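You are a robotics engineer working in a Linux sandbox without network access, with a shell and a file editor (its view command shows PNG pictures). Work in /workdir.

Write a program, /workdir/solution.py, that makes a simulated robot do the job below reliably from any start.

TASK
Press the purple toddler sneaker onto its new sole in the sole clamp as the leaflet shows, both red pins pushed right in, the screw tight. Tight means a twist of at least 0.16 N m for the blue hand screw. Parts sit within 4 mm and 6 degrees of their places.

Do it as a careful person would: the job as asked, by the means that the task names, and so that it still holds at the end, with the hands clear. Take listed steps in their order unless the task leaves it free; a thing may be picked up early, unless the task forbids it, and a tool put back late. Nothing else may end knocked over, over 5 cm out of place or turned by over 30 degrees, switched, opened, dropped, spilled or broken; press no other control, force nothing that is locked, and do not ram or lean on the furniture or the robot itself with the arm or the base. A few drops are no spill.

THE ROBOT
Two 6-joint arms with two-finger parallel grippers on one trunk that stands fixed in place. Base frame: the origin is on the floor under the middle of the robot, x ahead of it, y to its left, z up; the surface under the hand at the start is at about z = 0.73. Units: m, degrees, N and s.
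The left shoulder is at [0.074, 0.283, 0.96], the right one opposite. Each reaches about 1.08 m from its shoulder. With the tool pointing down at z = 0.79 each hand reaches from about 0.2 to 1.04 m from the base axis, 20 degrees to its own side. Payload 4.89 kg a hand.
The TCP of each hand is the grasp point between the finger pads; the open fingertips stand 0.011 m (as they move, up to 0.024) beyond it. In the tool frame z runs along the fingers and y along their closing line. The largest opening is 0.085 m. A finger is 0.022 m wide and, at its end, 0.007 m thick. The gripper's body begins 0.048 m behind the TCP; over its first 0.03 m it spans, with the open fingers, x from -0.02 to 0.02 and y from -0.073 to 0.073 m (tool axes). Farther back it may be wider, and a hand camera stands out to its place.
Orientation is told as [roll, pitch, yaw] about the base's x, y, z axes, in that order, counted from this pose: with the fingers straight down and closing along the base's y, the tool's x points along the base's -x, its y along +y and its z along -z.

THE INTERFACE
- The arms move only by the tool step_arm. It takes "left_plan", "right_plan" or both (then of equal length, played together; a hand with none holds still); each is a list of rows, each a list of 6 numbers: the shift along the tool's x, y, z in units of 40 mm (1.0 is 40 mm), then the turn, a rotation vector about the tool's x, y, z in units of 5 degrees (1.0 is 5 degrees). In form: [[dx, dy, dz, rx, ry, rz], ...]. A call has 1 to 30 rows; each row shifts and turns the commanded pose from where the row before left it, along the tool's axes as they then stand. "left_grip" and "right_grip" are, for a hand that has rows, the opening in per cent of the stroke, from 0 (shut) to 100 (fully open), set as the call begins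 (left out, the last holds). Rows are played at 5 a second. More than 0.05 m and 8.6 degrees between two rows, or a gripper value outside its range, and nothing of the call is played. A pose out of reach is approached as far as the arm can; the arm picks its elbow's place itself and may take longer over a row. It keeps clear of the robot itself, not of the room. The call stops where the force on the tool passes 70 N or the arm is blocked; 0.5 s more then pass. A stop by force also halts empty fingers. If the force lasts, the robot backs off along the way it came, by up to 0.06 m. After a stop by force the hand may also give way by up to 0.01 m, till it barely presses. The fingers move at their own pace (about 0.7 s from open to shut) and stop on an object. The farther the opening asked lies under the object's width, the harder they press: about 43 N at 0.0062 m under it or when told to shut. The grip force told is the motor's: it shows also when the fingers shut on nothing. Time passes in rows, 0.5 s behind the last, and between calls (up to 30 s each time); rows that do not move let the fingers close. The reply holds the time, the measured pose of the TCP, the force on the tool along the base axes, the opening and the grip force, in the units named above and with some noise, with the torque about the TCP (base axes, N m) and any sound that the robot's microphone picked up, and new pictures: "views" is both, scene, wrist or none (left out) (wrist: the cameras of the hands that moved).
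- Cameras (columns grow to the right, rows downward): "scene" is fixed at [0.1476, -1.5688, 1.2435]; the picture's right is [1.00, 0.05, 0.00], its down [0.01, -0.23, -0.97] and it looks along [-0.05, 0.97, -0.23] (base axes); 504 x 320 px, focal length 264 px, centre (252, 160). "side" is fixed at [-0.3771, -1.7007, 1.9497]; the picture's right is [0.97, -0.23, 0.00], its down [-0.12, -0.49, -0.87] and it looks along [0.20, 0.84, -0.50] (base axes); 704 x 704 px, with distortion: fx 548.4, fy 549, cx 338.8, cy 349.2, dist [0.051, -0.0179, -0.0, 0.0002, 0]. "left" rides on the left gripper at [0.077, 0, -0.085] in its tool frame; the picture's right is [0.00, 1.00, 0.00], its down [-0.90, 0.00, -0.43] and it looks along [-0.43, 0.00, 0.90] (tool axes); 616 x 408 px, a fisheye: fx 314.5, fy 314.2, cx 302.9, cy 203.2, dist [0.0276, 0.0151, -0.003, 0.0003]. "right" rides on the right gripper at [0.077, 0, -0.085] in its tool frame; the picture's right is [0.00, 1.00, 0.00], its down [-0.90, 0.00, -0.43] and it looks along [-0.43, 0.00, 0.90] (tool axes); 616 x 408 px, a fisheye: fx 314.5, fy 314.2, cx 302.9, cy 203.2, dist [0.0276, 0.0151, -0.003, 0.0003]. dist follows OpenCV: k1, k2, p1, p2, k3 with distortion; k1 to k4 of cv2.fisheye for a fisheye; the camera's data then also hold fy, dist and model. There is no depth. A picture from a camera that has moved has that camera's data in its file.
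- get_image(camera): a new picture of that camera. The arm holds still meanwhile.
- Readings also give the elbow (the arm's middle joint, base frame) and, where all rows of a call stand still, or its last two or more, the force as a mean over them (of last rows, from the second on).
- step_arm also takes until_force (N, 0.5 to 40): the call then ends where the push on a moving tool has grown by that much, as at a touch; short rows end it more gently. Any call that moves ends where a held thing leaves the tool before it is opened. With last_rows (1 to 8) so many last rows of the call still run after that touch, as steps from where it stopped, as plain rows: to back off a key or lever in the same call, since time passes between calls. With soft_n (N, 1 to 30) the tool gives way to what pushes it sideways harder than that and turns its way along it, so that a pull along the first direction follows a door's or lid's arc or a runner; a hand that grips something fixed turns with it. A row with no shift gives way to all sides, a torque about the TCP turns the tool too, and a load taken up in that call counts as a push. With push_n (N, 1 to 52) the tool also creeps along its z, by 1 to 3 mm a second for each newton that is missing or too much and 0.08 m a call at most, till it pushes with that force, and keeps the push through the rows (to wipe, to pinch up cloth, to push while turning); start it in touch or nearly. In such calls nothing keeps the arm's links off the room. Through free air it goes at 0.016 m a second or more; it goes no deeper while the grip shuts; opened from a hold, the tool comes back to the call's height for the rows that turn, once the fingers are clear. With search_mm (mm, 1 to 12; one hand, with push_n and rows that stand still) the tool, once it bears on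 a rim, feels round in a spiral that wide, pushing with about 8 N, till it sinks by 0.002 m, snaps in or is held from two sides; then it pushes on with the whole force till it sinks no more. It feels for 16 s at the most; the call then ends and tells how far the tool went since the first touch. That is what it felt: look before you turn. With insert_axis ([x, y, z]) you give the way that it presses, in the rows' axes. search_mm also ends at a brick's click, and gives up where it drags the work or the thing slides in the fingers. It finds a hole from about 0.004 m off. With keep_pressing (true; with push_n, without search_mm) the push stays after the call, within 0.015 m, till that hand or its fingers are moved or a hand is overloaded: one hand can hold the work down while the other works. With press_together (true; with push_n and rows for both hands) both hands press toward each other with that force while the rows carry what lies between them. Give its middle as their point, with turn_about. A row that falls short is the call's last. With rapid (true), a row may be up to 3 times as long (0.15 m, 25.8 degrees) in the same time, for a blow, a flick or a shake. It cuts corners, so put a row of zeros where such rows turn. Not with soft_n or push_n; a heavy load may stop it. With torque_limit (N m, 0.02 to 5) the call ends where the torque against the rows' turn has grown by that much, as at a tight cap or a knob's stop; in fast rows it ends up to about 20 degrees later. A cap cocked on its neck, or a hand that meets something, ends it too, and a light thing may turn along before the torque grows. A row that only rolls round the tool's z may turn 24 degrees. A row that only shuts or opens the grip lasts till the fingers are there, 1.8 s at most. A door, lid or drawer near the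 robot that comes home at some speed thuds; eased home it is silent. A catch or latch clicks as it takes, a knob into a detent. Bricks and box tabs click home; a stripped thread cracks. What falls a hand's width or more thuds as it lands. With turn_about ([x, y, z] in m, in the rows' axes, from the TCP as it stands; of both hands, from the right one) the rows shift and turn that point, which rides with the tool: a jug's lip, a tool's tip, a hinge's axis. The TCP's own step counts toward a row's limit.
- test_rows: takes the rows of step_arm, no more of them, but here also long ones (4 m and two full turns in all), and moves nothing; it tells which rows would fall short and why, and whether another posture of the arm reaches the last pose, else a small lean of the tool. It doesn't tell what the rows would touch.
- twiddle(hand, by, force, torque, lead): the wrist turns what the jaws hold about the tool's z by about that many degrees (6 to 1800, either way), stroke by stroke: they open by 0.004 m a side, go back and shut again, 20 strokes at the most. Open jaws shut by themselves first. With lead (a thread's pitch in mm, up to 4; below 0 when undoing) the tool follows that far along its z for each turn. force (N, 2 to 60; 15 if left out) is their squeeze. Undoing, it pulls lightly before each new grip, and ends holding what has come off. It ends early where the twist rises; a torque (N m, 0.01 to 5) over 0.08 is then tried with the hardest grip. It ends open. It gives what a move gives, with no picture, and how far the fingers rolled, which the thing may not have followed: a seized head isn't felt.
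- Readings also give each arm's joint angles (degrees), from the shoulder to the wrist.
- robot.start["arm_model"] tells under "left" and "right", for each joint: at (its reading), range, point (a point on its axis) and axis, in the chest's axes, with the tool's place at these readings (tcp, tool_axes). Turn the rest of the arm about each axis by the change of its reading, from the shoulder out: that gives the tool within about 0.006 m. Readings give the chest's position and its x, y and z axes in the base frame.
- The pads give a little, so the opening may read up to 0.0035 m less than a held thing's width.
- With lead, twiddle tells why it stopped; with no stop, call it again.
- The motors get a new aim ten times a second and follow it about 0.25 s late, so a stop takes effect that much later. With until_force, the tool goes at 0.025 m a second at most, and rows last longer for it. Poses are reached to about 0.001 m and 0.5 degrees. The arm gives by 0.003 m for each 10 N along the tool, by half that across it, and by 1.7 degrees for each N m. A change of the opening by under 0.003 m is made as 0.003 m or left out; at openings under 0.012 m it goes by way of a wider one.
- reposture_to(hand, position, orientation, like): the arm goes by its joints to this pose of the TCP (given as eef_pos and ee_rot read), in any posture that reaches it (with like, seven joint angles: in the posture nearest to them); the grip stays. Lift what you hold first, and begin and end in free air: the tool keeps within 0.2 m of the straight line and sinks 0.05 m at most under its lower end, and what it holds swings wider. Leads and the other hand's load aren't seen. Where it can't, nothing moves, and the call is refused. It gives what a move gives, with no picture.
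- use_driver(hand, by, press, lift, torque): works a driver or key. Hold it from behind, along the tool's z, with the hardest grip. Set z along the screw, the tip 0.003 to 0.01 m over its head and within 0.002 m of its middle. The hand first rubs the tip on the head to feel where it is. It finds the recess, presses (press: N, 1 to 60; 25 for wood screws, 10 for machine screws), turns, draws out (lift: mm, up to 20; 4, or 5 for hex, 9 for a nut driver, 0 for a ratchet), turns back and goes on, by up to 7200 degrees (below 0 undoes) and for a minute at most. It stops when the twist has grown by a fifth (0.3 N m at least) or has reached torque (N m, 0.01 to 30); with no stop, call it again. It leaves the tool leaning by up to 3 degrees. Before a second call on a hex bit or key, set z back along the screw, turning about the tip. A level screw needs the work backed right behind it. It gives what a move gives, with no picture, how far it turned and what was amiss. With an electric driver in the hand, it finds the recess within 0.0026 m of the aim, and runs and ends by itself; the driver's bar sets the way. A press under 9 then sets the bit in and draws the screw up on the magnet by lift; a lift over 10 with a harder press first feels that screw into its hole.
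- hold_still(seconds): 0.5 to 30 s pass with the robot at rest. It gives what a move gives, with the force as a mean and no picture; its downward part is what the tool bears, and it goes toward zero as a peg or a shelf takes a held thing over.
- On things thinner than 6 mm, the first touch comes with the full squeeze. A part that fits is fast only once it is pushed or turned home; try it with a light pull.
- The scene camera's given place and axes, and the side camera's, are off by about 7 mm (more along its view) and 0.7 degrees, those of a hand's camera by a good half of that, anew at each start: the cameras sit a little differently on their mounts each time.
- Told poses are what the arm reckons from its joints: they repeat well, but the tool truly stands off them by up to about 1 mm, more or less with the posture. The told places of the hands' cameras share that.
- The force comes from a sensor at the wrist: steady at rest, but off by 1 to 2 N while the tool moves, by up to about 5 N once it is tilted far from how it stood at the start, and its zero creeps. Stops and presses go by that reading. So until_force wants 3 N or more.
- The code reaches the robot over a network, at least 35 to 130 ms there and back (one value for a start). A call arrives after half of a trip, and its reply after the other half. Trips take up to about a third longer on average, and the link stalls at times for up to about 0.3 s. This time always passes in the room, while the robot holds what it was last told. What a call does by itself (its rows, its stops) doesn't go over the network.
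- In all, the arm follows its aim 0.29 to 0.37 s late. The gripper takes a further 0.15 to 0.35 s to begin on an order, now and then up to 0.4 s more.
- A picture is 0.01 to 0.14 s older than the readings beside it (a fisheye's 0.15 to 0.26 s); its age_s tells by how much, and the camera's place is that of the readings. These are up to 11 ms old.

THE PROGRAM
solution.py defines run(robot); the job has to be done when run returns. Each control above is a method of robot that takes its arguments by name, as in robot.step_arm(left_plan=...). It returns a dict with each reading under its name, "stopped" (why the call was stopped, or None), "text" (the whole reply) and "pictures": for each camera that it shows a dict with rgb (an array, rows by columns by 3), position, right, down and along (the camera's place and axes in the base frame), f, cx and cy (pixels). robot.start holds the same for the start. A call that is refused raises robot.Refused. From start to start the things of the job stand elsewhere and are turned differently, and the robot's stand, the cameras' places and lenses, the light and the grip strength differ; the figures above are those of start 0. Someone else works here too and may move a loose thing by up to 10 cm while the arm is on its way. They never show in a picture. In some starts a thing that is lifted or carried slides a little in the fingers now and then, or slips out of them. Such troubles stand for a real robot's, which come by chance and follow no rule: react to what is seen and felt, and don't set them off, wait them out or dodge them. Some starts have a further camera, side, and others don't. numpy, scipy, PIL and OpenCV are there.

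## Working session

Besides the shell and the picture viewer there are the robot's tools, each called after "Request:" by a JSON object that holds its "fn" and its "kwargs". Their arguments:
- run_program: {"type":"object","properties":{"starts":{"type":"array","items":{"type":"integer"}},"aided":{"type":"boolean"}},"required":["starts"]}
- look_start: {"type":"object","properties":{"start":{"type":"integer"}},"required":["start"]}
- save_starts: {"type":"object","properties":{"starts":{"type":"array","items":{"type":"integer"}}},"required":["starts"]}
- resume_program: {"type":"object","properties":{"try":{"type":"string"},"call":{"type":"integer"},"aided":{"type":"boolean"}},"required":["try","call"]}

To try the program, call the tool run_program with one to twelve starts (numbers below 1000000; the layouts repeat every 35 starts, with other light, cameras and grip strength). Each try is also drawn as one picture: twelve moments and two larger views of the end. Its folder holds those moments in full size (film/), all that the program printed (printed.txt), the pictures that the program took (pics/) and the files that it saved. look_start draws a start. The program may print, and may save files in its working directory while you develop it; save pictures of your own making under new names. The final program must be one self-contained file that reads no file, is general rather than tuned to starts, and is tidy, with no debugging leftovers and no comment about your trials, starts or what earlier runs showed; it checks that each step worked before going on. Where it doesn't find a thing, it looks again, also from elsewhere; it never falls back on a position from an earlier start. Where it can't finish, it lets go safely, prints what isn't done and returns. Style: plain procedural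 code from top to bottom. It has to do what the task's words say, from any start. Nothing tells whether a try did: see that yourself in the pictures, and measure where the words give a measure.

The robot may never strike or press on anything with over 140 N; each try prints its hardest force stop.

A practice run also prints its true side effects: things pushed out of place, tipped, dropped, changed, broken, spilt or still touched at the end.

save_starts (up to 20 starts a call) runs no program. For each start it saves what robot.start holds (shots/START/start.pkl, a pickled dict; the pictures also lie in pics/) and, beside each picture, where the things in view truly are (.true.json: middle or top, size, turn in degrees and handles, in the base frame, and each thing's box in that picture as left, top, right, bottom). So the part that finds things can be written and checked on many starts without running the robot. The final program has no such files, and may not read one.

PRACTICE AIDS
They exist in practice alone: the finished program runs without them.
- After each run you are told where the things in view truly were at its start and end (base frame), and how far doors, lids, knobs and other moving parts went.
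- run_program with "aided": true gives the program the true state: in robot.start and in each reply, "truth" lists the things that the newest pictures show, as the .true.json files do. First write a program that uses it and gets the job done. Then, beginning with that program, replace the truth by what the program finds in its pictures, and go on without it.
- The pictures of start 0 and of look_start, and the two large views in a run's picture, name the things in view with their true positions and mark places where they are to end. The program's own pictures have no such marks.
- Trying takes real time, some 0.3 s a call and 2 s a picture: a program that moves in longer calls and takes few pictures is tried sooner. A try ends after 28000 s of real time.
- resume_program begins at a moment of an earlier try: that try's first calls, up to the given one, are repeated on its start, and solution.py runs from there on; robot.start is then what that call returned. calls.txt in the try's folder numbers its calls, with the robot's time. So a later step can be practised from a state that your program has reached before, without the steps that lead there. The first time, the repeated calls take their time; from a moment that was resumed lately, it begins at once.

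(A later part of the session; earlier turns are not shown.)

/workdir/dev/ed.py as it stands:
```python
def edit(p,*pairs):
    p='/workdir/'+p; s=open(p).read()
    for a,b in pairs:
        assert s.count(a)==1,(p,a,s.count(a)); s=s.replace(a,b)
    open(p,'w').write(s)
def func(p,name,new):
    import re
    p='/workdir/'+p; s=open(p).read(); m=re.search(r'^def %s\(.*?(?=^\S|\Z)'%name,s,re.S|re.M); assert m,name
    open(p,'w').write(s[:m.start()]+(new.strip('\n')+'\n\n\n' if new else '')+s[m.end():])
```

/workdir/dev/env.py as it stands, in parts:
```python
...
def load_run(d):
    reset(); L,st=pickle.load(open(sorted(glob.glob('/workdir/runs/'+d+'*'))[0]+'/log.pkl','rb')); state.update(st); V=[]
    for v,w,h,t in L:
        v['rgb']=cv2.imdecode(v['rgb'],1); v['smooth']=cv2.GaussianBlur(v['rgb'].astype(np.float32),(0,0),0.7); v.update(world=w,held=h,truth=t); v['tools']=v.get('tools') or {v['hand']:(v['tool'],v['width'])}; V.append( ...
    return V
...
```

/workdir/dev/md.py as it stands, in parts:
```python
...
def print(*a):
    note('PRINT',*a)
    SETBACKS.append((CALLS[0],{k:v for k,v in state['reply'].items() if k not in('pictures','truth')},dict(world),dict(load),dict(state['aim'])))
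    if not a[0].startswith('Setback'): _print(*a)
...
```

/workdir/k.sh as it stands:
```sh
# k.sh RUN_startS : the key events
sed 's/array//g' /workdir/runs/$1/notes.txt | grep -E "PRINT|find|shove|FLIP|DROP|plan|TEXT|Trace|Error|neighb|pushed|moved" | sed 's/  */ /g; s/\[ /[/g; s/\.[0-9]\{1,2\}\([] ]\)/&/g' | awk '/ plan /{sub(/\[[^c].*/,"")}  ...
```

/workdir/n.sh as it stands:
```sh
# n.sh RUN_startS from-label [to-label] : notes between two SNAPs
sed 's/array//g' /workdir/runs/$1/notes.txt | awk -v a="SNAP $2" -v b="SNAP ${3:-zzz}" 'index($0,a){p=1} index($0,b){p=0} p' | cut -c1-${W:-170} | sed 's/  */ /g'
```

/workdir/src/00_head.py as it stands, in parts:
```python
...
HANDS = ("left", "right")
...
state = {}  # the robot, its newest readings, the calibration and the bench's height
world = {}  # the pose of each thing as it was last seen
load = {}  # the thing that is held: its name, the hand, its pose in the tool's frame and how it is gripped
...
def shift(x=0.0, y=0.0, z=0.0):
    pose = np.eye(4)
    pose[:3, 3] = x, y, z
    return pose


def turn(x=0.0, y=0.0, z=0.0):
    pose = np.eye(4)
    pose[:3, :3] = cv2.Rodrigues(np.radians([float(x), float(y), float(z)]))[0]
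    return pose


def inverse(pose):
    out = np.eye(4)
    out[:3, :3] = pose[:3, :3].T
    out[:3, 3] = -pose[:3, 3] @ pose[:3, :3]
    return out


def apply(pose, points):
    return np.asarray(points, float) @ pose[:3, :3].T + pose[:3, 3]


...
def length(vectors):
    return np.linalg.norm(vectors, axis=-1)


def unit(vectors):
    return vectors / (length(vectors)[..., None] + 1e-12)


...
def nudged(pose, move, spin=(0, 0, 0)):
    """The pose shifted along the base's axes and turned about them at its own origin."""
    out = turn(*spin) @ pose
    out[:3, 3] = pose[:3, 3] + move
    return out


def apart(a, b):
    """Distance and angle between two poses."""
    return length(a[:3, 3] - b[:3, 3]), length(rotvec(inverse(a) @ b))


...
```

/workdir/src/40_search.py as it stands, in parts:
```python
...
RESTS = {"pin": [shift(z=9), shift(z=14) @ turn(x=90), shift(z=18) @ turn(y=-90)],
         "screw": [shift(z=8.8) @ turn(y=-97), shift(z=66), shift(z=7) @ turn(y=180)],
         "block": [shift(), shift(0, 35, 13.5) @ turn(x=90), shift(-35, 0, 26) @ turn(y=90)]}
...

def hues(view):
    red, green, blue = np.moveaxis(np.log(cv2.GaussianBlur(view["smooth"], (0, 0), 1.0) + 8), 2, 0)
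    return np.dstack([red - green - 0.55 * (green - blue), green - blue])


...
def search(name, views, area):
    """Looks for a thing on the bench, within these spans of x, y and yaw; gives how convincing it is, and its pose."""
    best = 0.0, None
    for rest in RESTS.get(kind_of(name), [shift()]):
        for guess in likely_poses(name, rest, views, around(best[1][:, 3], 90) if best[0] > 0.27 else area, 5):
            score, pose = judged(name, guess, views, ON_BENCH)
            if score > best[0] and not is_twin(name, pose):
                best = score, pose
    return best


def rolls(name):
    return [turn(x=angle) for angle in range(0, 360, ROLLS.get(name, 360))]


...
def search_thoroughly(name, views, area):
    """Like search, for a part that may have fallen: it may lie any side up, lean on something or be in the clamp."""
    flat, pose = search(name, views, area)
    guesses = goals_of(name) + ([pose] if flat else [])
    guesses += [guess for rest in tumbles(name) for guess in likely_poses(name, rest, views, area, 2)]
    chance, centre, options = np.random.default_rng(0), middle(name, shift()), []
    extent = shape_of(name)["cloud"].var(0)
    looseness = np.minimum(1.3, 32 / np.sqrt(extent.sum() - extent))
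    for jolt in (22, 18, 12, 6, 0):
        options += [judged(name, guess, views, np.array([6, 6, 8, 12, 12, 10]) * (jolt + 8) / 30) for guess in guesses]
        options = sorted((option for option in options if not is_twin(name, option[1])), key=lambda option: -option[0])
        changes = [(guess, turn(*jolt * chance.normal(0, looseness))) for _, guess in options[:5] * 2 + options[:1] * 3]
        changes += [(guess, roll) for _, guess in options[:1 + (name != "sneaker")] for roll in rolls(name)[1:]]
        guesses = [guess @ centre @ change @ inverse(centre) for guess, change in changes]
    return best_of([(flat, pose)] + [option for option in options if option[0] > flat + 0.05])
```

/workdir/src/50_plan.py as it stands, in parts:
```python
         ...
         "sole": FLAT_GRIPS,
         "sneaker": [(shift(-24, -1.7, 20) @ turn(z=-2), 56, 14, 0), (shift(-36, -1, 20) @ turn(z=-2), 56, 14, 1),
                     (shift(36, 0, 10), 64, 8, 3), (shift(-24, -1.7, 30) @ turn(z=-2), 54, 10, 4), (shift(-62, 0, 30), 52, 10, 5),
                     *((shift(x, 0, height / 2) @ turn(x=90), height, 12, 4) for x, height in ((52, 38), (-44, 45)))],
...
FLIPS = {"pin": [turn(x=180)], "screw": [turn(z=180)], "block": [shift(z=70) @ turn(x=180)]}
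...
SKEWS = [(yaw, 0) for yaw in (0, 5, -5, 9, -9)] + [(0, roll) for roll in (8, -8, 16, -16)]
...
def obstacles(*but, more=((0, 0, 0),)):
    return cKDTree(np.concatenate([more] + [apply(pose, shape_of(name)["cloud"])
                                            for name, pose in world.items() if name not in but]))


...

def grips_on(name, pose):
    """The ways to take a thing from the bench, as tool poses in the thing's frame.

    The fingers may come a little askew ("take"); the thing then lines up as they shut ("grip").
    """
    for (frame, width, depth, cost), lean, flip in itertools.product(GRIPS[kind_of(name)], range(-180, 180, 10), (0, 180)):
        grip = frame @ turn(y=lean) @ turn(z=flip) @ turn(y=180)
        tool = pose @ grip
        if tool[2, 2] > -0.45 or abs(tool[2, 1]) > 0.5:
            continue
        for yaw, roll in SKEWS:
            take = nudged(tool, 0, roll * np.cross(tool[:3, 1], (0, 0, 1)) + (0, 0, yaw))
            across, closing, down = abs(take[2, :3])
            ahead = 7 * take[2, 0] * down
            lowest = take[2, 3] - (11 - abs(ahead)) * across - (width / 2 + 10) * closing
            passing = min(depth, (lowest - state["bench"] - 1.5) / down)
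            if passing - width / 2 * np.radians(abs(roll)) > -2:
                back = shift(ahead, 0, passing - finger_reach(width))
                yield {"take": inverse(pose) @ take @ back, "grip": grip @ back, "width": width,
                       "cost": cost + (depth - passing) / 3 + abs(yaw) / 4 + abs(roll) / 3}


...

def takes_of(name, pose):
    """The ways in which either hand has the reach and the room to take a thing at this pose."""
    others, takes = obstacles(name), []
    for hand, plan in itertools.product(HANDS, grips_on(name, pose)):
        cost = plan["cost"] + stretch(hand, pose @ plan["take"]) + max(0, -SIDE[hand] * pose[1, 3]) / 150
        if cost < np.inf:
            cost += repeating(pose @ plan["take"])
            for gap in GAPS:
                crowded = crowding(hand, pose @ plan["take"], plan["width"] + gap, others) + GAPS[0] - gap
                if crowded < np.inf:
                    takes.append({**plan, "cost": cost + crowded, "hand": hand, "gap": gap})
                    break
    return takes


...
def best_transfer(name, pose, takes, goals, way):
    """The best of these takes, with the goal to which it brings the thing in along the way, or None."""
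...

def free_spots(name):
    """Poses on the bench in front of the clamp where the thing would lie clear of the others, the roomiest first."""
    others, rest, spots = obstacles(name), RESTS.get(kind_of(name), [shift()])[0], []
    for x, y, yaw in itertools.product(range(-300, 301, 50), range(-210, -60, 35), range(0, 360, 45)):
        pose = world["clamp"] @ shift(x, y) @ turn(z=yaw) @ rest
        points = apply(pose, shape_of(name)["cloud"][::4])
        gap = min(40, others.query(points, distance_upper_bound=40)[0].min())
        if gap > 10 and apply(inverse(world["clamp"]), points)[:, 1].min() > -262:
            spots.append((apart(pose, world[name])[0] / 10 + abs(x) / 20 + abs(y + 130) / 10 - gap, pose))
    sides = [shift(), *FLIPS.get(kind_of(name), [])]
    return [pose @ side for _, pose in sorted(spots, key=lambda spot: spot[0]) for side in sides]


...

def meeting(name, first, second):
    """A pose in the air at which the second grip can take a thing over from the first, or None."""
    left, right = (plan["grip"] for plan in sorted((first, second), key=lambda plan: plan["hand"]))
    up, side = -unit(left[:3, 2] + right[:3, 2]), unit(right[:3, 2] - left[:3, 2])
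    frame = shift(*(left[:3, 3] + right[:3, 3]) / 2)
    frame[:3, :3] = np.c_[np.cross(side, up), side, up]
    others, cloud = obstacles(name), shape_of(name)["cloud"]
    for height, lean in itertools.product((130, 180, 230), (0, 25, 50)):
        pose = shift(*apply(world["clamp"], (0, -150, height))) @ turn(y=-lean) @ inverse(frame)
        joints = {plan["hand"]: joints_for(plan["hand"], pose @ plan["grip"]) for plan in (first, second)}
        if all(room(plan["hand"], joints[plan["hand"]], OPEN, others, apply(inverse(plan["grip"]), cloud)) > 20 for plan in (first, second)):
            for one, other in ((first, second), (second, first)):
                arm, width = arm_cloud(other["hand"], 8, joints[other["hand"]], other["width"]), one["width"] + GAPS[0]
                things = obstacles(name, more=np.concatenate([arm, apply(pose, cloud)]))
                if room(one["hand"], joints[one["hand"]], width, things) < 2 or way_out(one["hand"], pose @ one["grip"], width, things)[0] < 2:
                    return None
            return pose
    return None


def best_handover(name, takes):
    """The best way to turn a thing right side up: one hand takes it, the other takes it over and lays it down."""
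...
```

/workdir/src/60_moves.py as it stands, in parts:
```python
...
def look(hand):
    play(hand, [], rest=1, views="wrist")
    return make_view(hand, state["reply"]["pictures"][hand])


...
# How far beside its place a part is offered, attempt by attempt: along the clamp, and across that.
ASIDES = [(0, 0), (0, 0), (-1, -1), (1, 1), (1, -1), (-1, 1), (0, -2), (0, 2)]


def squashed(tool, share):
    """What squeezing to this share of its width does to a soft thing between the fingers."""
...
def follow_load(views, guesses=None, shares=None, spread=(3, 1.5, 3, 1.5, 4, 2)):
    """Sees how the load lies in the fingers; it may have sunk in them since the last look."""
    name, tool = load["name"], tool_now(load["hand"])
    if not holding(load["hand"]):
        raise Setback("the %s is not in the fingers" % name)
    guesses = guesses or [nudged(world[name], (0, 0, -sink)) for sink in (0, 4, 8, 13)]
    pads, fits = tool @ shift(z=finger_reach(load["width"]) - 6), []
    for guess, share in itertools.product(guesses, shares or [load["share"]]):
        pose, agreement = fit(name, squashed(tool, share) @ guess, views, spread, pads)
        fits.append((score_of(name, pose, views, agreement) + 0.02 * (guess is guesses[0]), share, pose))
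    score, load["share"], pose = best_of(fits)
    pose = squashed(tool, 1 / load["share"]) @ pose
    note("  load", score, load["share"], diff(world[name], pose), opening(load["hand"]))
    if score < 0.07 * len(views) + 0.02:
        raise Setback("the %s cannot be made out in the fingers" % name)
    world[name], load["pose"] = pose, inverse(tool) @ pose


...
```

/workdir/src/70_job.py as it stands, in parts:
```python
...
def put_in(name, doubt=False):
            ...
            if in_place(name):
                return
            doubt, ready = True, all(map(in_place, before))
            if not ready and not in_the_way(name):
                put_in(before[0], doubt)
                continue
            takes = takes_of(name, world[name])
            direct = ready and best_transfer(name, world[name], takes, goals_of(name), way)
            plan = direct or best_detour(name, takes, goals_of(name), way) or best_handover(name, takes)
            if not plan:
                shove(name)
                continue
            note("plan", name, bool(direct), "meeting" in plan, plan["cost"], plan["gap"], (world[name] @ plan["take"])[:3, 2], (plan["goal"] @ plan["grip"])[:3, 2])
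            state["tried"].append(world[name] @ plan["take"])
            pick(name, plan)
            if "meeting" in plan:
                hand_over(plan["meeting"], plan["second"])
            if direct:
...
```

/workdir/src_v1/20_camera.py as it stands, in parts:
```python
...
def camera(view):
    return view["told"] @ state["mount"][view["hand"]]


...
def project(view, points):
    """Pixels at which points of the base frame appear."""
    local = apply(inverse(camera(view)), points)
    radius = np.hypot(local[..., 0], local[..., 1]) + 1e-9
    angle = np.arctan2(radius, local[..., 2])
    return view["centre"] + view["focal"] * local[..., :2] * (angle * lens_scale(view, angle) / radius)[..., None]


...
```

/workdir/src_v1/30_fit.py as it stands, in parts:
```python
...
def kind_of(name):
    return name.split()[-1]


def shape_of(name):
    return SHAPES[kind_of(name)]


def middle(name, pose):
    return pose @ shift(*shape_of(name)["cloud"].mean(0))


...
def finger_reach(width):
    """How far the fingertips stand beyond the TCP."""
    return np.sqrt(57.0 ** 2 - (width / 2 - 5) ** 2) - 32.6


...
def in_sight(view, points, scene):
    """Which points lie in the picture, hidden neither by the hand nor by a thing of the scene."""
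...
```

View /workdir/v/b.png

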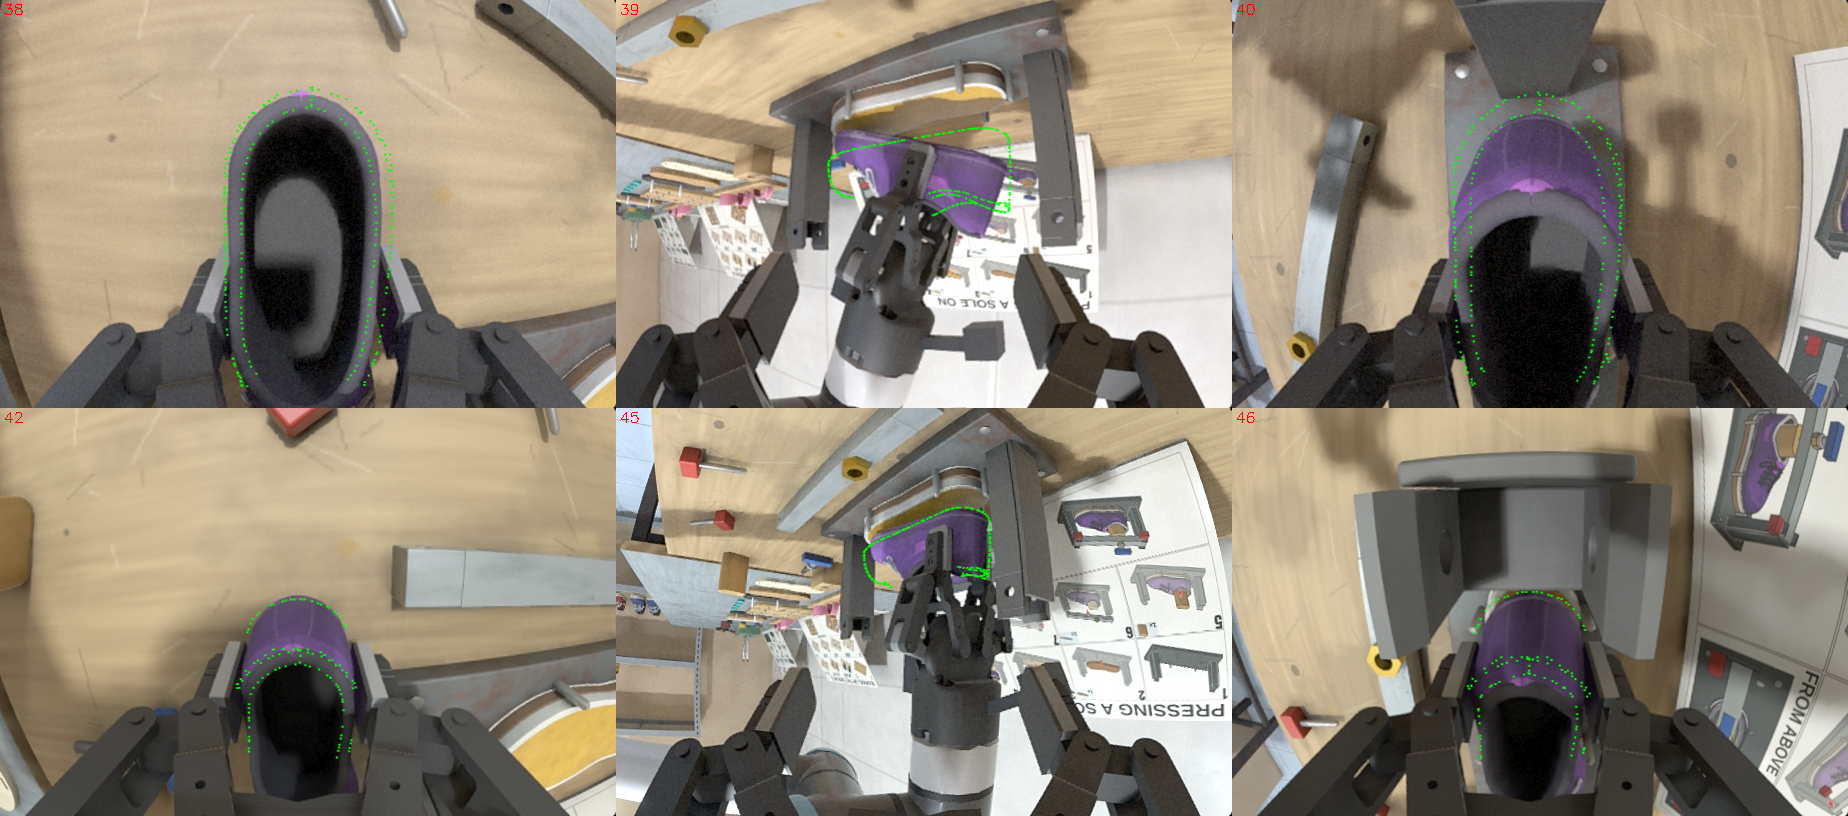

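```bash
cd /workdir && for n in pad sole sneaker; do echo $n; for d in runs/026_* ; do awk -v n="pick $n" 'index($0,n){p=1} p&&/ shut /{printf "%s/%s/%s  ", $4,$5,$6; p=0}' $d/notes.txt; done; echo; done; for d in runs/026_* runs/022_* runs/024_*; do sh n.sh $(basename $d) sneaker block | grep -E " load " | head -3 | awk '{printf "%s | ", $0}' | sed 's/\[c[0-9]* v[0-9]*\] load//g'; echo; done
```

```text
pad
52/44.10/7.00  52/43.90/8.10  52/44.00/7.30  52/43.20/7.70  52/42.50/7.50  52/44.10/7.10  52/43.50/7.10  52/43.60/7.20  52/43.60/6.00  52/44.00/5.60  52/43.70/8.70  52/43.60/6.10  
sole
52/49.60/21.70  52/49.70/39.60  52/51.20/29.80  52/49.90/39.00  52/49.50/34.50  52/49.60/25.50  52/50.70/19.80  52/50.40/22.80  52/50.10/29.50  52/50.00/20.80  52/49.90/25.10  52/49.90/19.50  
sneaker
56/50.00/12.60  52/44.50/6.30  56/47.10/5.50  56/49.70/18.80  56/51.20/16.00  52/44.20/13.20  56/49.60/21.70  56/49.30/18.70  56/49.30/11.10  56/51.30/14.70  56/50.10/12.10  56/50.10/16.30  56/50.50/12.30  56/49.90/19.10  56/50.80/15.10  
 0.33 0.91 [ 0.68 -1.01 -0.32 -0.24 0.32 0.24] 50.00 |  0.11 0.91 [ 0.41 0.92 1.99 -0.36 0.55 -0.8 ] 50.00 |  0.25 0.88 [ 3. -0.64 3.46 0.48 -2.22 -0.65] 44.50 | 
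 0.42 0.91 [-0.47 -1.84 0.52 -0.23 0.36 0.89] 49.70 |  0.36 0.91 [-0.37 0.39 -0.2 -0.59 0.64 0.37] 49.70 |  0.31 0.91 [ 0.25 0.07 0.53 -0.33 -0.4 0.1 ] 49.70 | 
 0.42 0.91 [ 0.3 -0.96 -0.32 0.5 -0.27 1.2 ] 51.20 |  0.39 0.91 [-1.3 -0.8 -0.95 -0.69 2.58 0.35] 50.80 |  0.36 0.91 [-0.08 -0.33 -0.33 -0.59 0.37 0.3 ] 50.80 | 
 0.28 0.87 [-1.78 2.58 -0.49 0.12 0.75 1.47] 44.20 |  0.18 0.87 [-3.88 -0.72 -0.16 1. 4.57 -0.55] 43.50 |  0.31 0.87 [ -1.55 4.12 -11.73 0.46 8.45 2.65] 43.50 | 
 0.25 0.88 [ 3.2 -1.73 0.65 0.6 -1.67 1.87] 49.30 |  0.32 0.88 [ 1.53 0.77 -0.73 0.26 2.19 0.07] 49.30 |  0.34 0.88 [ 0.07 0.2 -0.12 -0.18 0.17 -0.27] 49.30 | 
 0.25 0.88 [ 2.46 -1.7 1.11 0.52 -1.61 0.81] 49.30 |  0.31 0.88 [-0.3 0.13 -0.49 -0.59 3.02 -0.2 ] 49.30 |  0.28 0.88 [ 0.73 0.51 0.56 -0.2 -0.31 -0.1 ] 49.30 | 
 0.26 0.94 [ 0.02 -2.11 -0.15 -0.01 0.57 0.54] 51.30 |  0.30 0.94 [1.66 1.42 0.55 0.19 0.42 1.03] 50.70 |  0.31 0.94 [ 0.14 -0.21 0.4 -0.07 0.19 -0.42] 50.70 | 
 0.44 0.91 [ 1.03 -0.92 -1.18 0.1 -0.1 0.45] 50.10 |  0.38 0.91 [-0.58 -0.67 0.7 -0.34 0.75 0.22] 50.10 |  0.37 0.91 [ 0.02 -0.27 -0.07 -0.36 0.27 0.22] 50.10 | 
 0.34 0.91 [-0.33 -1.73 -2.26 0.28 1.22 0.2 ] 50.10 |  0.33 0.91 [ 0.27 -0.26 -0.01 -0.45 2.04 0.14] 50.10 |  0.31 0.91 [ 0.23 -0.2 0.2 -0.18 0.07 -0.05] 50.10 | 
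 0.45 0.90 [-0.41 -0.54 -0.22 0.28 0.27 0.36] 50.50 |  0.39 0.90 [ 0.18 -1.23 0.97 -0.17 0.63 0.39] 50.00 |  0.37 0.90 [-0.4 0.04 -0.24 -0.31 0.3 -0.09] 50.00 | 
 0.46 0.91 [ 0.35 -1.16 -0.26 -0.09 0.29 0.38] 49.90 |  0.38 0.91 [-0.07 -0.69 0.21 -0.98 0.79 0.89] 49.90 |  0.37 0.91 [ 0.2 -0.46 -0.07 -0.53 0.26 -0.04] 49.90 | 
 0.42 0.93 [-0.54 -3.48 -0.1 -0.46 -0.13 -5.21] 50.80 |  0.38 0.93 [-0.35 0.64 1.32 0.3 0.73 0.97] 50.80 |  0.34 0.93 [ 0.26 -0.08 -0.28 -0.69 -0.06 0.22] 50.80 | 
 0.46 0.91 [-0.53 -1.42 0.19 -0.31 0.27 0.24] 49.90 |  0.36 0.91 [ 0.22 -0.6 1.53 -0.42 -0.07 0.3 ] 49.90 |  0.35 0.91 [-0.04 0.43 -0.61 -0.27 0.94 0.19] 49.90 | 
 0.45 0.91 [ 0.86 -1.46 -0.59 -0.06 0.02 0.53] 49.60 |  0.36 0.91 [-0.56 -0.56 -0.22 -0.78 0.73 0.25] 49.60 |  0.39 0.91 [ 0.11 -0.25 0.59 -0.74 -0.31 0.28] 49.60 | 
 0.28 0.84 [ 0.62 -1.74 -0.43 -0.2 0.65 -0.44] 47.10 | 
 0.47 0.91 [ 0.8 -1.19 -0.69 -0.26 -0.24 0.57] 50.00 |  0.39 0.91 [-0.04 -0.91 -1.44 -0.78 3.52 -0.58] 49.60 |  0.38 0.91 [-0.36 0.22 -0.43 -0.3 0.9 0.4 ] 49.60 | 
 0.41 0.89 [-0.97 -0.9 0.34 0.17 0.62 0.32] 49.70 |  0.28 0.85 [ 1.39 -1.43 -0.74 0.4 -0.58 0.13] 46.50 |  0.36 0.91 [-0.22 -2.08 0.76 -0.09 -1.24 1.24] 49.90 | 
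 0.33 0.90 [ 0.64 -2.07 0.24 1.03 -0.17 0.92] 49.30 |  0.35 0.90 [ 0.75 0.73 0.05 2.01 0.8 -0.65] 49.60 |  0.36 0.90 [ 0.17 0.17 -0.05 0.46 0.16 -0.17] 49.60 | 
 0.33 0.93 [ 1.77 -2.37 0.53 0.97 -0.67 1.67] 50.80 |  0.30 0.93 [-0.08 -0.07 0.48 0.13 0.85 0.09] 50.80 |  0.29 0.93 [ 0.18 0.37 -0.05 0.4 -0.09 -0.27] 50.80 | 
 0.30 0.92 [ 0.69 -2.17 -0.95 0.41 0.73 0.87] 50.40 |  0.37 0.92 [ 1.01 0.61 -1.41 -1.43 1.45 0.66] 50.40 |  0.32 0.92 [ 0.5 -0.36 -0.11 -0.44 0.44 0.14] 50.40 | 
 0.33 0.89 [ 0.79 -1.15 0.25 0.13 -0.28 0.34] 49.10 |  0.31 0.89 [ 0.16 0.28 -1.94 1.24 -0.16 0.15] 49.10 |  0.33 0.76 [-0.47 0.26 -1.59 -0.85 -4.66 -0.25] 29.50 | 
 0.29 0.89 [ 0.07 -1.49 0.21 0. 1.01 0.5 ] 50.30 |  0.36 0.89 [-0.15 0.06 -0.5 -0.07 -0.41 0.02] 50.00 |  0.39 0.89 [ 0.11 0.78 -0.21 -0.29 -0.09 -0.53] 58.10 | 
```

```bash
cd /workdir && python - <<'E'
exec(open('dev/ed.py').read())
edit('src/60_moves.py',('''    """Sees how the load lies in the fingers; it may have sunk in them since the last look."""''','''    """Sees how the load lies in the fingers; it may have sunk or swung in them since the last look."""'''),
('''    guesses = guesses or [nudged(world[name], (0, 0, -sink)) for sink in (0, 4, 8, 13)]
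    pads, fits = tool @ shift(z=finger_reach(load["width"]) - 6), []
''','''    pads, fits = tool @ shift(z=finger_reach(load["width"]) - 6), []
    guesses = guesses or [shift(z=-sink) @ pads @ turn(y=angle) @ inverse(pads) @ world[name] for sink, angle in SLIPS]
'''),
('''ASIDES = [(0, 0), (0, 0), (-1, -1), (1, 1), (1, -1), (-1, 1), (0, -2), (0, 2)]
''','''ASIDES = [(0, 0), (0, 0), (-1, -1), (1, 1), (1, -1), (-1, 1), (0, -2), (0, 2)]
# How far a load may have sunk in the fingers, and swung about their closing line.
SLIPS = [(sink, 0) for sink in (0, 4, 8, 13)] + [(2, side * angle) for angle in (12, 24, 36, 50, 65, 80) for side in (-1, 1)]
'''))
func('src/50_plan.py','free_spots','''
def free_spots(name, rest=None):
    """Poses on the bench in front of the clamp where the thing would lie clear of the others, the roomiest first."""
    others, spots = obstacles(name), []
    for x, y, yaw in itertools.product(range(-300, 301, 50), range(-210, -60, 35), range(0, 360, 45)):
        pose = world["clamp"] @ shift(x, y) @ turn(z=yaw) @ (rests_of(name)[0] if rest is None else rest)
        points = apply(pose, shape_of(name)["cloud"][::4])
        gap = min(40, others.query(points, distance_upper_bound=40)[0].min())
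        if gap > 10 and apply(inverse(world["clamp"]), points)[:, 1].min() > -262:
            spots.append((apart(pose, world[name])[0] / 10 + abs(x) / 20 + abs(y + 130) / 10 - gap, pose))
    sides = [shift(), *FLIPS.get(kind_of(name), [])]
    return [pose @ side for _, pose in sorted(spots, key=lambda spot: spot[0]) for side in sides]
''')
edit('src/50_plan.py',('''def meeting(name, first, second):''','''def best_removal(name, takes):
    """The best transfer that takes a thing out of a corner to a free spot, the same side up, or None."""
    rest = max(tumbles(name, 0), key=lambda rest: rest[2, :3] @ world[name][2, :3])
    spots = [spot for spot in free_spots(name, rest)[:40] if apart(middle(name, spot), middle(name, world[name]))[0] > 80]
    return best_transfer(name, world[name], takes, spots[:12], np.array([0, 0, 30.0]))


def meeting(name, first, second):'''),
('''"sneaker": [(shift(-24, -1.7, 20) @ turn(z=-2), 56, 14, 0), (shift(-36, -1, 20) @ turn(z=-2), 56, 14, 1),''','''"sneaker": [(shift(-17, -2.2, 20) @ turn(z=-2), 56, 14, 0), (shift(-32, -1.2, 20) @ turn(z=-2), 56, 14, 2),'''),
('''(shift(-24, -1.7, 30) @ turn(z=-2), 54, 10, 4), (shift(-62, 0, 30), 52, 10, 5),''','''(shift(-17, -2.2, 30) @ turn(z=-2), 54, 10, 4), (shift(-62, 0, 30), 52, 10, 8),'''))
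func('src/40_search.py','tumbles','''
def tumbles(name, *heights):
    """The usual rests of a part rolled about its length, at these heights over the bench."""
    spins = [rest @ roll for rest in rests_of(name) for roll in rolls(name)]
    return [shift(z=height - apply(spin, shape_of(name)["cloud"])[:, 2].min()) @ spin for spin in spins for height in heights]
''')
edit('src/40_search.py',('for rest in tumbles(name) for','for rest in tumbles(name, 2, 20, 38) for'),('''for rest in RESTS.get(kind_of(name), [shift()]):''','''for rest in rests_of(name):'''),
('''def hues(view):''','''def rests_of(name):
    return RESTS.get(kind_of(name), [shift()])


def hues(view):'''))
edit('src/70_job.py',('''or best_handover(name, takes)
''','''or best_handover(name, takes) or best_removal(name, takes)
'''))
edit('dev/tplan.py',('''    info=\'\'
''','''    if not plan: kind='removal'; plan=best_removal(name,takes)
    info=\'\'
'''))
E
sleep 500; cat /tmp/a.txt /tmp/b.txt | wc -l
```

```text
96
```

```bash
cd /workdir && python - <<'E'
exec(open('dev/ed.py').read())
edit('src/50_plan.py',('''def takes_of(name, pose):''','''def takes_of(name, pose, every=1):'''),
('''itertools.product(HANDS, grips_on(name, pose)):''','''itertools.product(HANDS, grips_on(name, pose, every)):'''),
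('''def grips_on(name, pose):
    """The ways to take a thing from the bench, as tool poses in the thing's frame.
''','''def grips_on(name, pose, every):
    """The ways to take a thing from the bench, or every so many of them, as tool poses in the thing's frame.
'''),('range(-180, 180, 10), (0, 180)):','range(-180, 180, 10 * every), (0, 180)):'),('for yaw, roll in SKEWS:','for yaw, roll in SKEWS[::every ** 2]:'))
func('src/50_plan.py','shoves','''
def awkwardness(name, pose):
    """What speaks against a pose for a thing that is to be taken."""
    cloud = apply(pose, shape_of(name)["cloud"][::3])
    astray = np.maximum(0, abs(apply(inverse(world["clamp"]), cloud.mean(0))[:2] - (0, -80)) - (330, 110)).sum()
    return astray / 3 - min(30, np.percentile(obstacles(name).query(cloud)[0], 20)) / 2 - min(25, 5 * len(takes_of(name, pose, 3)))


def shoves(name):
    """Ways to push a thing clear of its neighbours, with their costs: where to meet it, heading along x, and how far."""
    cloud, others, now = apply(world[name], shape_of(name)["cloud"]), obstacles(name), awkwardness(name, world[name])
    for angle in range(0, 360, 15):
        frame = shift(*cloud[:, :2].mean(0), max(cloud[:, 2].min(), state["bench"])) @ turn(z=angle)
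        local, ahead = apply(inverse(frame), cloud), frame[:3, 0]
        touches = [others.count_neighbors(cKDTree(cloud[::2] + gone * ahead), 3) for gone in range(0, 211, 10)]
        cost, distance = min((awkwardness(name, nudged(world[name], gone * ahead)) + gone / 12
                              + np.sqrt(max(touches[:gone // 10 + 1]) - touches[0]), gone) for gone in (30, 60, 100, 150, 210))
        for aside, height in itertools.product(range(-120, 121, 10), (2.5, 20, 35) if cost < now + 8 else ()):
            met = local[(abs(local[:, 1] - aside) < 12) & (local[:, 2] > height - 2)]
            if ((abs(met[:, 1] - aside) < 4) & (met[:, 2] > height + 1.5)).any():
                yield cost + abs(aside) / 8 + height / 8, frame @ shift(met[:, 0].min(), aside, height), distance
''')
E
sleep 240; cat /tmp/a.txt /tmp/b.txt | wc -l;  cat /tmp/a.txt /tmp/b.txt | python3 -c "
import sys,re
for l in sys.stdin:
    m=re.search(r' ([\d.]+) col [\d.]+ \[(.*)\] tilt (\d+) (\d+)',l)
    if not m: print(l,end=''); continue
    e=max(abs(float(x)) for x in m.group(2).split()); t=abs(int(m.group(3))-int(m.group(4)))
    if e>4 or 6<t<174 or float(m.group(1))<0.33: print(l,end='')
"
```

```text
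121
025_start26_077 block 0.40 col 0.87 [ 6. -3.  0.] tilt 90 90 11s
025_start27_094 beam 0.62 col 0.91 [-1. -1.  2.] tilt 81 89 20s
025_start28_063 sneaker 0.16 col 0.62 [ 118. -228.   -0.] tilt 156 6 26s
```

```bash
cd /workdir && grep -E "26_start2_|25_start25_117" /tmp/a.txt /tmp/b.txt; sh k.sh 025_start28 | sed -n 12,24p; export OMP_NUM_THREADS=1 OPENBLAS_NUM_THREADS=1; nohup python dev/tplan.py 0 026 025_start30 025_start28 025_start25_117 > /tmp/c.txt 2>&1 & sleep 560; cat /tmp/c.txt
```

```text
/tmp/a.txt:026_start2_050 block 0.36 col 0.95 [-1.  1.  2.] tilt 90 90 12s
/tmp/b.txt:025_start25_117 beam 0.61 col 0.95 [ 0.  1. -1.] tilt 90 90 17s
[c111 v35] plan sole True False 1.04 12.00 
[c128 v42] !: the sole has shifted too far in the fingers wall 598 cpu 118
[c144 v45] find sole 0.51 [[757, 182, 735.], 46.0, 0]
[c144 v45] plan sole True False 1.04 12.00 
[c171 v56] plan sneaker True False 0.08 12.00 
[c183 v59] DROP sneaker 24 29 [808.96 -23.24 856.43]
[c185 v59] !: emulated drop wall 818 cpu 148
[c195 v62] find sneaker 0.38 [[788, -7, 771.], -91.0, 57]
[c195 v62] shove sneaker right [785.46 -110.43 776.5 ] [0. 216. 0.]
[c202 v62] shoved False [0.14 219.13 0.4 ] [-1. 0. -0.9]
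[c242 v79] find sneaker 0.49 [[802, 190, 767.], -76.0, 6]
[c242 v79] moved beam 0.50 [0.04 -2.08 0.11 3.77 0.06 1.83] [[742, -39, 745.], -98.0, 0]
[c242 v79] plan sneaker True False 0.12 12.00 
score 0.4962104221173668
020_start19_026 sole 0 390 direct 1+0s 
score 0.5912998002836654
020_start29_026 sole 13 355 direct 3+0s 
score 0.6076210774563221
025_start25_117 beam 90 1114 handover 7+6s [('left', (3.4), ([ -6., -15.,  11.]), [[0.3, -0.7, -0.6], [724.2, 0.2, 864.9]]), ('right', (3.1), ([39.,  0., 28.]), [[0.3, 0.7, -0.6], [696.9, -40.2, 853.6]])]
score 0.5901834283160101
025_start28_017 pad 0 35 direct 4+0s 
score 0.5836671478987726
025_start28_023 sole 6 202 direct 3+0s 
score 0.5013533303289838
025_start28_033 sole 0 751 direct 1+0s 
score 0.37508548211755055
025_start28_060 sneaker 57 0 drag 0+3s ('left', ([810.56,  -7.92, 755.77]), ([785.34, 106.29, 776.12]), ([ 0.26, -0.  , -0.97]), ([  0., -46.,   0.]))
score 0.15789187796662169
025_start28_063 sneaker 6 0 drag 7+28s ('right', ([909.21, -35.76, 792.57]), ([855.9 , -30.29, 796.38]), ([ 0.26, -0.  , -0.97]), ([34.77, -9.32,  0.  ]))
score 0.48467658415934545
025_start28_094 block 90 0 drag 0+9s ('right', ([1123.69, -246.04,  743.3 ]), ([1102.83, -290.92,  757.12]), ([ 0.71, -0.  , -0.71]), ([-23.  ,  39.84,   0.  ]))
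score 0.46499357681122
025_start28_097 block 90 0 NONE 0+8s 
score 0.4656446979699948
025_start28_103 block 90 0 drag 0+7s ('right', ([1094.47, -202.97,  743.3 ]), ([1096.7 , -267.53,  757.12]), ([ 0.71, -0.  , -0.71]), ([-18.  ,  31.18,   0.  ]))
score 0.5389290886258074
025_start30_017 pad 42 0 drag 0+2s ('left', ([794.02,  89.2 , 751.44]), ([790.98, 192.27, 775.93]), ([-0., -0., -1.]), ([  0., -36.,   0.]))
score 0.532716114659144
025_start30_020 pad 17 40 detour 9+0s 
score 0.41962225571888273
025_start30_026 pad 0 894 direct 1+0s 
score 0.43023003753496886
025_start30_043 sole 41 0 drag 0+10s ('left', ([753.52,  25.54, 751.25]), ([733.07, 111.55, 790.27]), ([ 0., -0., -1.]), ([  9.32, -34.77,   0.  ]))
score 0.5634911221656367
025_start30_046 sole 0 0 drag 3+19s ('right', ([ 753.42, -125.74,  731.09]), ([752.85, -22.77, 758.07]), ([-0., -0., -1.]), ([  0., -66.,   0.]))
score 0.561555517794429
025_start30_049 sole 0 282 direct 1+0s 
score 0.6081798176387045
025_start30_052 pad 0 30 direct 4+0s 
score 0.5902166271877933
025_start30_055 sole 0 459 direct 1+0s 
score 0.3576145481497539
025_start30_072 sneaker 122 74 handover 2+2s [('left', (18.0), ([-46.,   9.,  22.]), [[-0.0, -0.7, -0.7], [670.0, -13.3, 870.4]]), ('right', (3.0), ([36.,  0., 20.]), [[0.0, 0.7, -0.7], [748.8, -27.9, 851.7]])]
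score 0.33335117343260773
025_start30_075 sneaker 106 510 handover 2+7s [('left', (5.9), ([51., 11., 19.]), [[-0.0, -0.7, -0.7], [751.2, -19.2, 857.8]]), ('right', (2.0), ([-32.,  -1.,  26.]), [[0.0, 0.7, -0.7], [667.6, -21.9, 864.4]])]
score 0.4773405595335311
025_start30_084 sneaker 0 765 direct 1+0s 
score 0.4596658022545685
025_start30_101 block 0 1120 direct 5+0s 
score 0.5393420255491858
025_start30_118 beam 0 1939 direct 1+0s 
score 0.4110178391520499
025_start30_139 first pin 0 897 direct 1+0s 
score 0.4703147491761804
026_start17_041 sneaker 34 0 drag 0+3s ('left', ([732.2 , 102.6 , 746.56]), ([830.11, 173.62, 758.42]), ([ 0.26, -0.  , -0.97]), ([-53.69, -31.  ,   0.  ]))
score 0.5101811382307202
026_start17_044 sneaker 0 758 direct 3+0s 
```

```bash
cd /workdir && cat > /tmp/t.py <<'E'
exec(open('/workdir/dev/env.py').read())
V=load_run('026_start17'); W=V[20]['world']; L=W['leaflet']
u,w=np.meshgrid(np.linspace(-210,210,1680),np.linspace(1,0,1190))
P=apply(L@turn(z=90)@turn(x=90),np.stack([-96+134*w,265*w,u],-1))
best=np.zeros(u.shape); out=np.zeros(u.shape+(3,),np.uint8)
for v in V:
    q=P[::20,::20].reshape(-1,3); W={k:x for k,x in v['world'].items() if k!='leaflet'}
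    if 'clamp' not in W: continue
    s=in_sight(v,q,W).reshape(P[::20,::20].shape[:2]).astype(np.uint8); s=cv2.erode(s,np.ones((5,5)))
    n=unit(np.cross(P[0,1]-P[0,0],P[1,0]-P[0,0])); d=camera(v)[:3,3]-q
    wt=cv2.resize((s*(abs(unit(d)@n)/length(d)).reshape(s.shape)).astype(np.float32),u.shape[::-1],interpolation=cv2.INTER_NEAREST)
    m=wt>best*1.15
    if m.any():
        im=cv2.remap(v['rgb'],project(v,P).astype(np.float32),None,cv2.INTER_CUBIC); out[m]=im[m]; best[m]=wt[m]
cv2.imwrite('/workdir/v/b.png',out[:,:,::-1])
E
python /tmp/t.py; cat /tmp/c.txt | grep -v score | tail -14
```

```text
025_start30_043 sole 41 0 drag 0+10s ('left', ([753.52,  25.54, 751.25]), ([733.07, 111.55, 790.27]), ([ 0., -0., -1.]), ([  9.32, -34.77,   0.  ]))
025_start30_046 sole 0 0 drag 3+19s ('right', ([ 753.42, -125.74,  731.09]), ([752.85, -22.77, 758.07]), ([-0., -0., -1.]), ([  0., -66.,   0.]))
025_start30_049 sole 0 282 direct 1+0s 
025_start30_052 pad 0 30 direct 4+0s 
025_start30_055 sole 0 459 direct 1+0s 
025_start30_072 sneaker 122 74 handover 2+2s [('left', (18.0), ([-46.,   9.,  22.]), [[-0.0, -0.7, -0.7], [670.0, -13.3, 870.4]]), ('right', (3.0), ([36.,  0., 20.]), [[0.0, 0.7, -0.7], [748.8, -27.9, 851.7]])]
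025_start30_075 sneaker 106 510 handover 2+7s [('left', (5.9), ([51., 11., 19.]), [[-0.0, -0.7, -0.7], [751.2, -19.2, 857.8]]), ('right', (2.0), ([-32.,  -1.,  26.]), [[0.0, 0.7, -0.7], [667.6, -21.9, 864.4]])]
025_start30_084 sneaker 0 765 direct 1+0s 
025_start30_101 block 0 1120 direct 5+0s 
025_start30_118 beam 0 1939 direct 1+0s 
025_start30_139 first pin 0 897 direct 1+0s 
026_start17_041 sneaker 34 0 drag 0+3s ('left', ([732.2 , 102.6 , 746.56]), ([830.11, 173.62, 758.42]), ([ 0.26, -0.  , -0.97]), ([-53.69, -31.  ,   0.  ]))
026_start17_044 sneaker 0 758 direct 3+0s 
026_start17_050 sneaker 13 1744 direct 2+0s 
```

View /workdir/v/b.png

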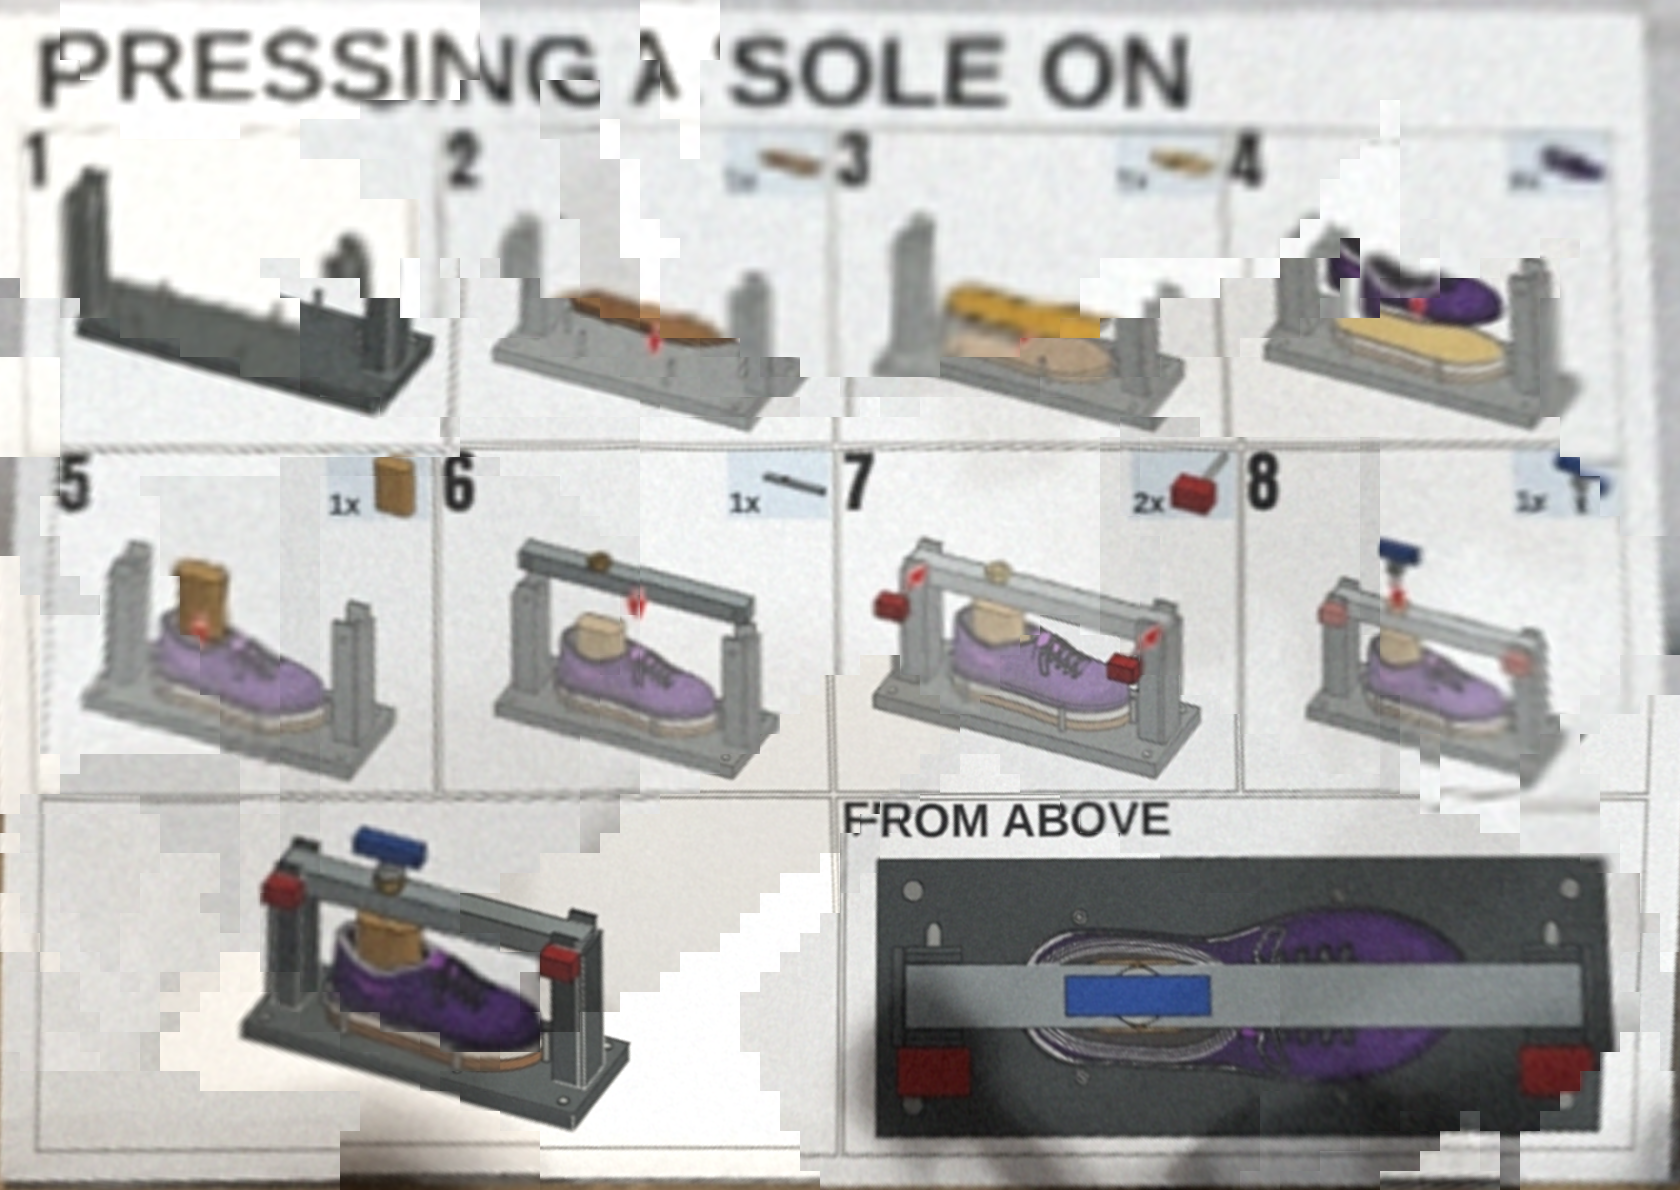

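```bash
cd /workdir && sleep 120; cat /tmp/c.txt | grep -v score | tail -n +26; ps aux | grep tplan | head -3
```

```text
026_start17_041 sneaker 34 0 drag 0+3s ('left', ([732.2 , 102.6 , 746.56]), ([830.11, 173.62, 758.42]), ([ 0.26, -0.  , -0.97]), ([-53.69, -31.  ,   0.  ]))
026_start17_044 sneaker 0 758 direct 3+0s 
026_start17_050 sneaker 13 1744 direct 2+0s 
026_start17_067 block 90 0 NONE 1+34s 
026_start17_070 block 90 0 NONE 1+30s 
026_start17_076 block 90 0 NONE 1+34s 
agent     8137  0.0  0.0   4320  2636 ?        S    09:06   0:00 grep tplan
```

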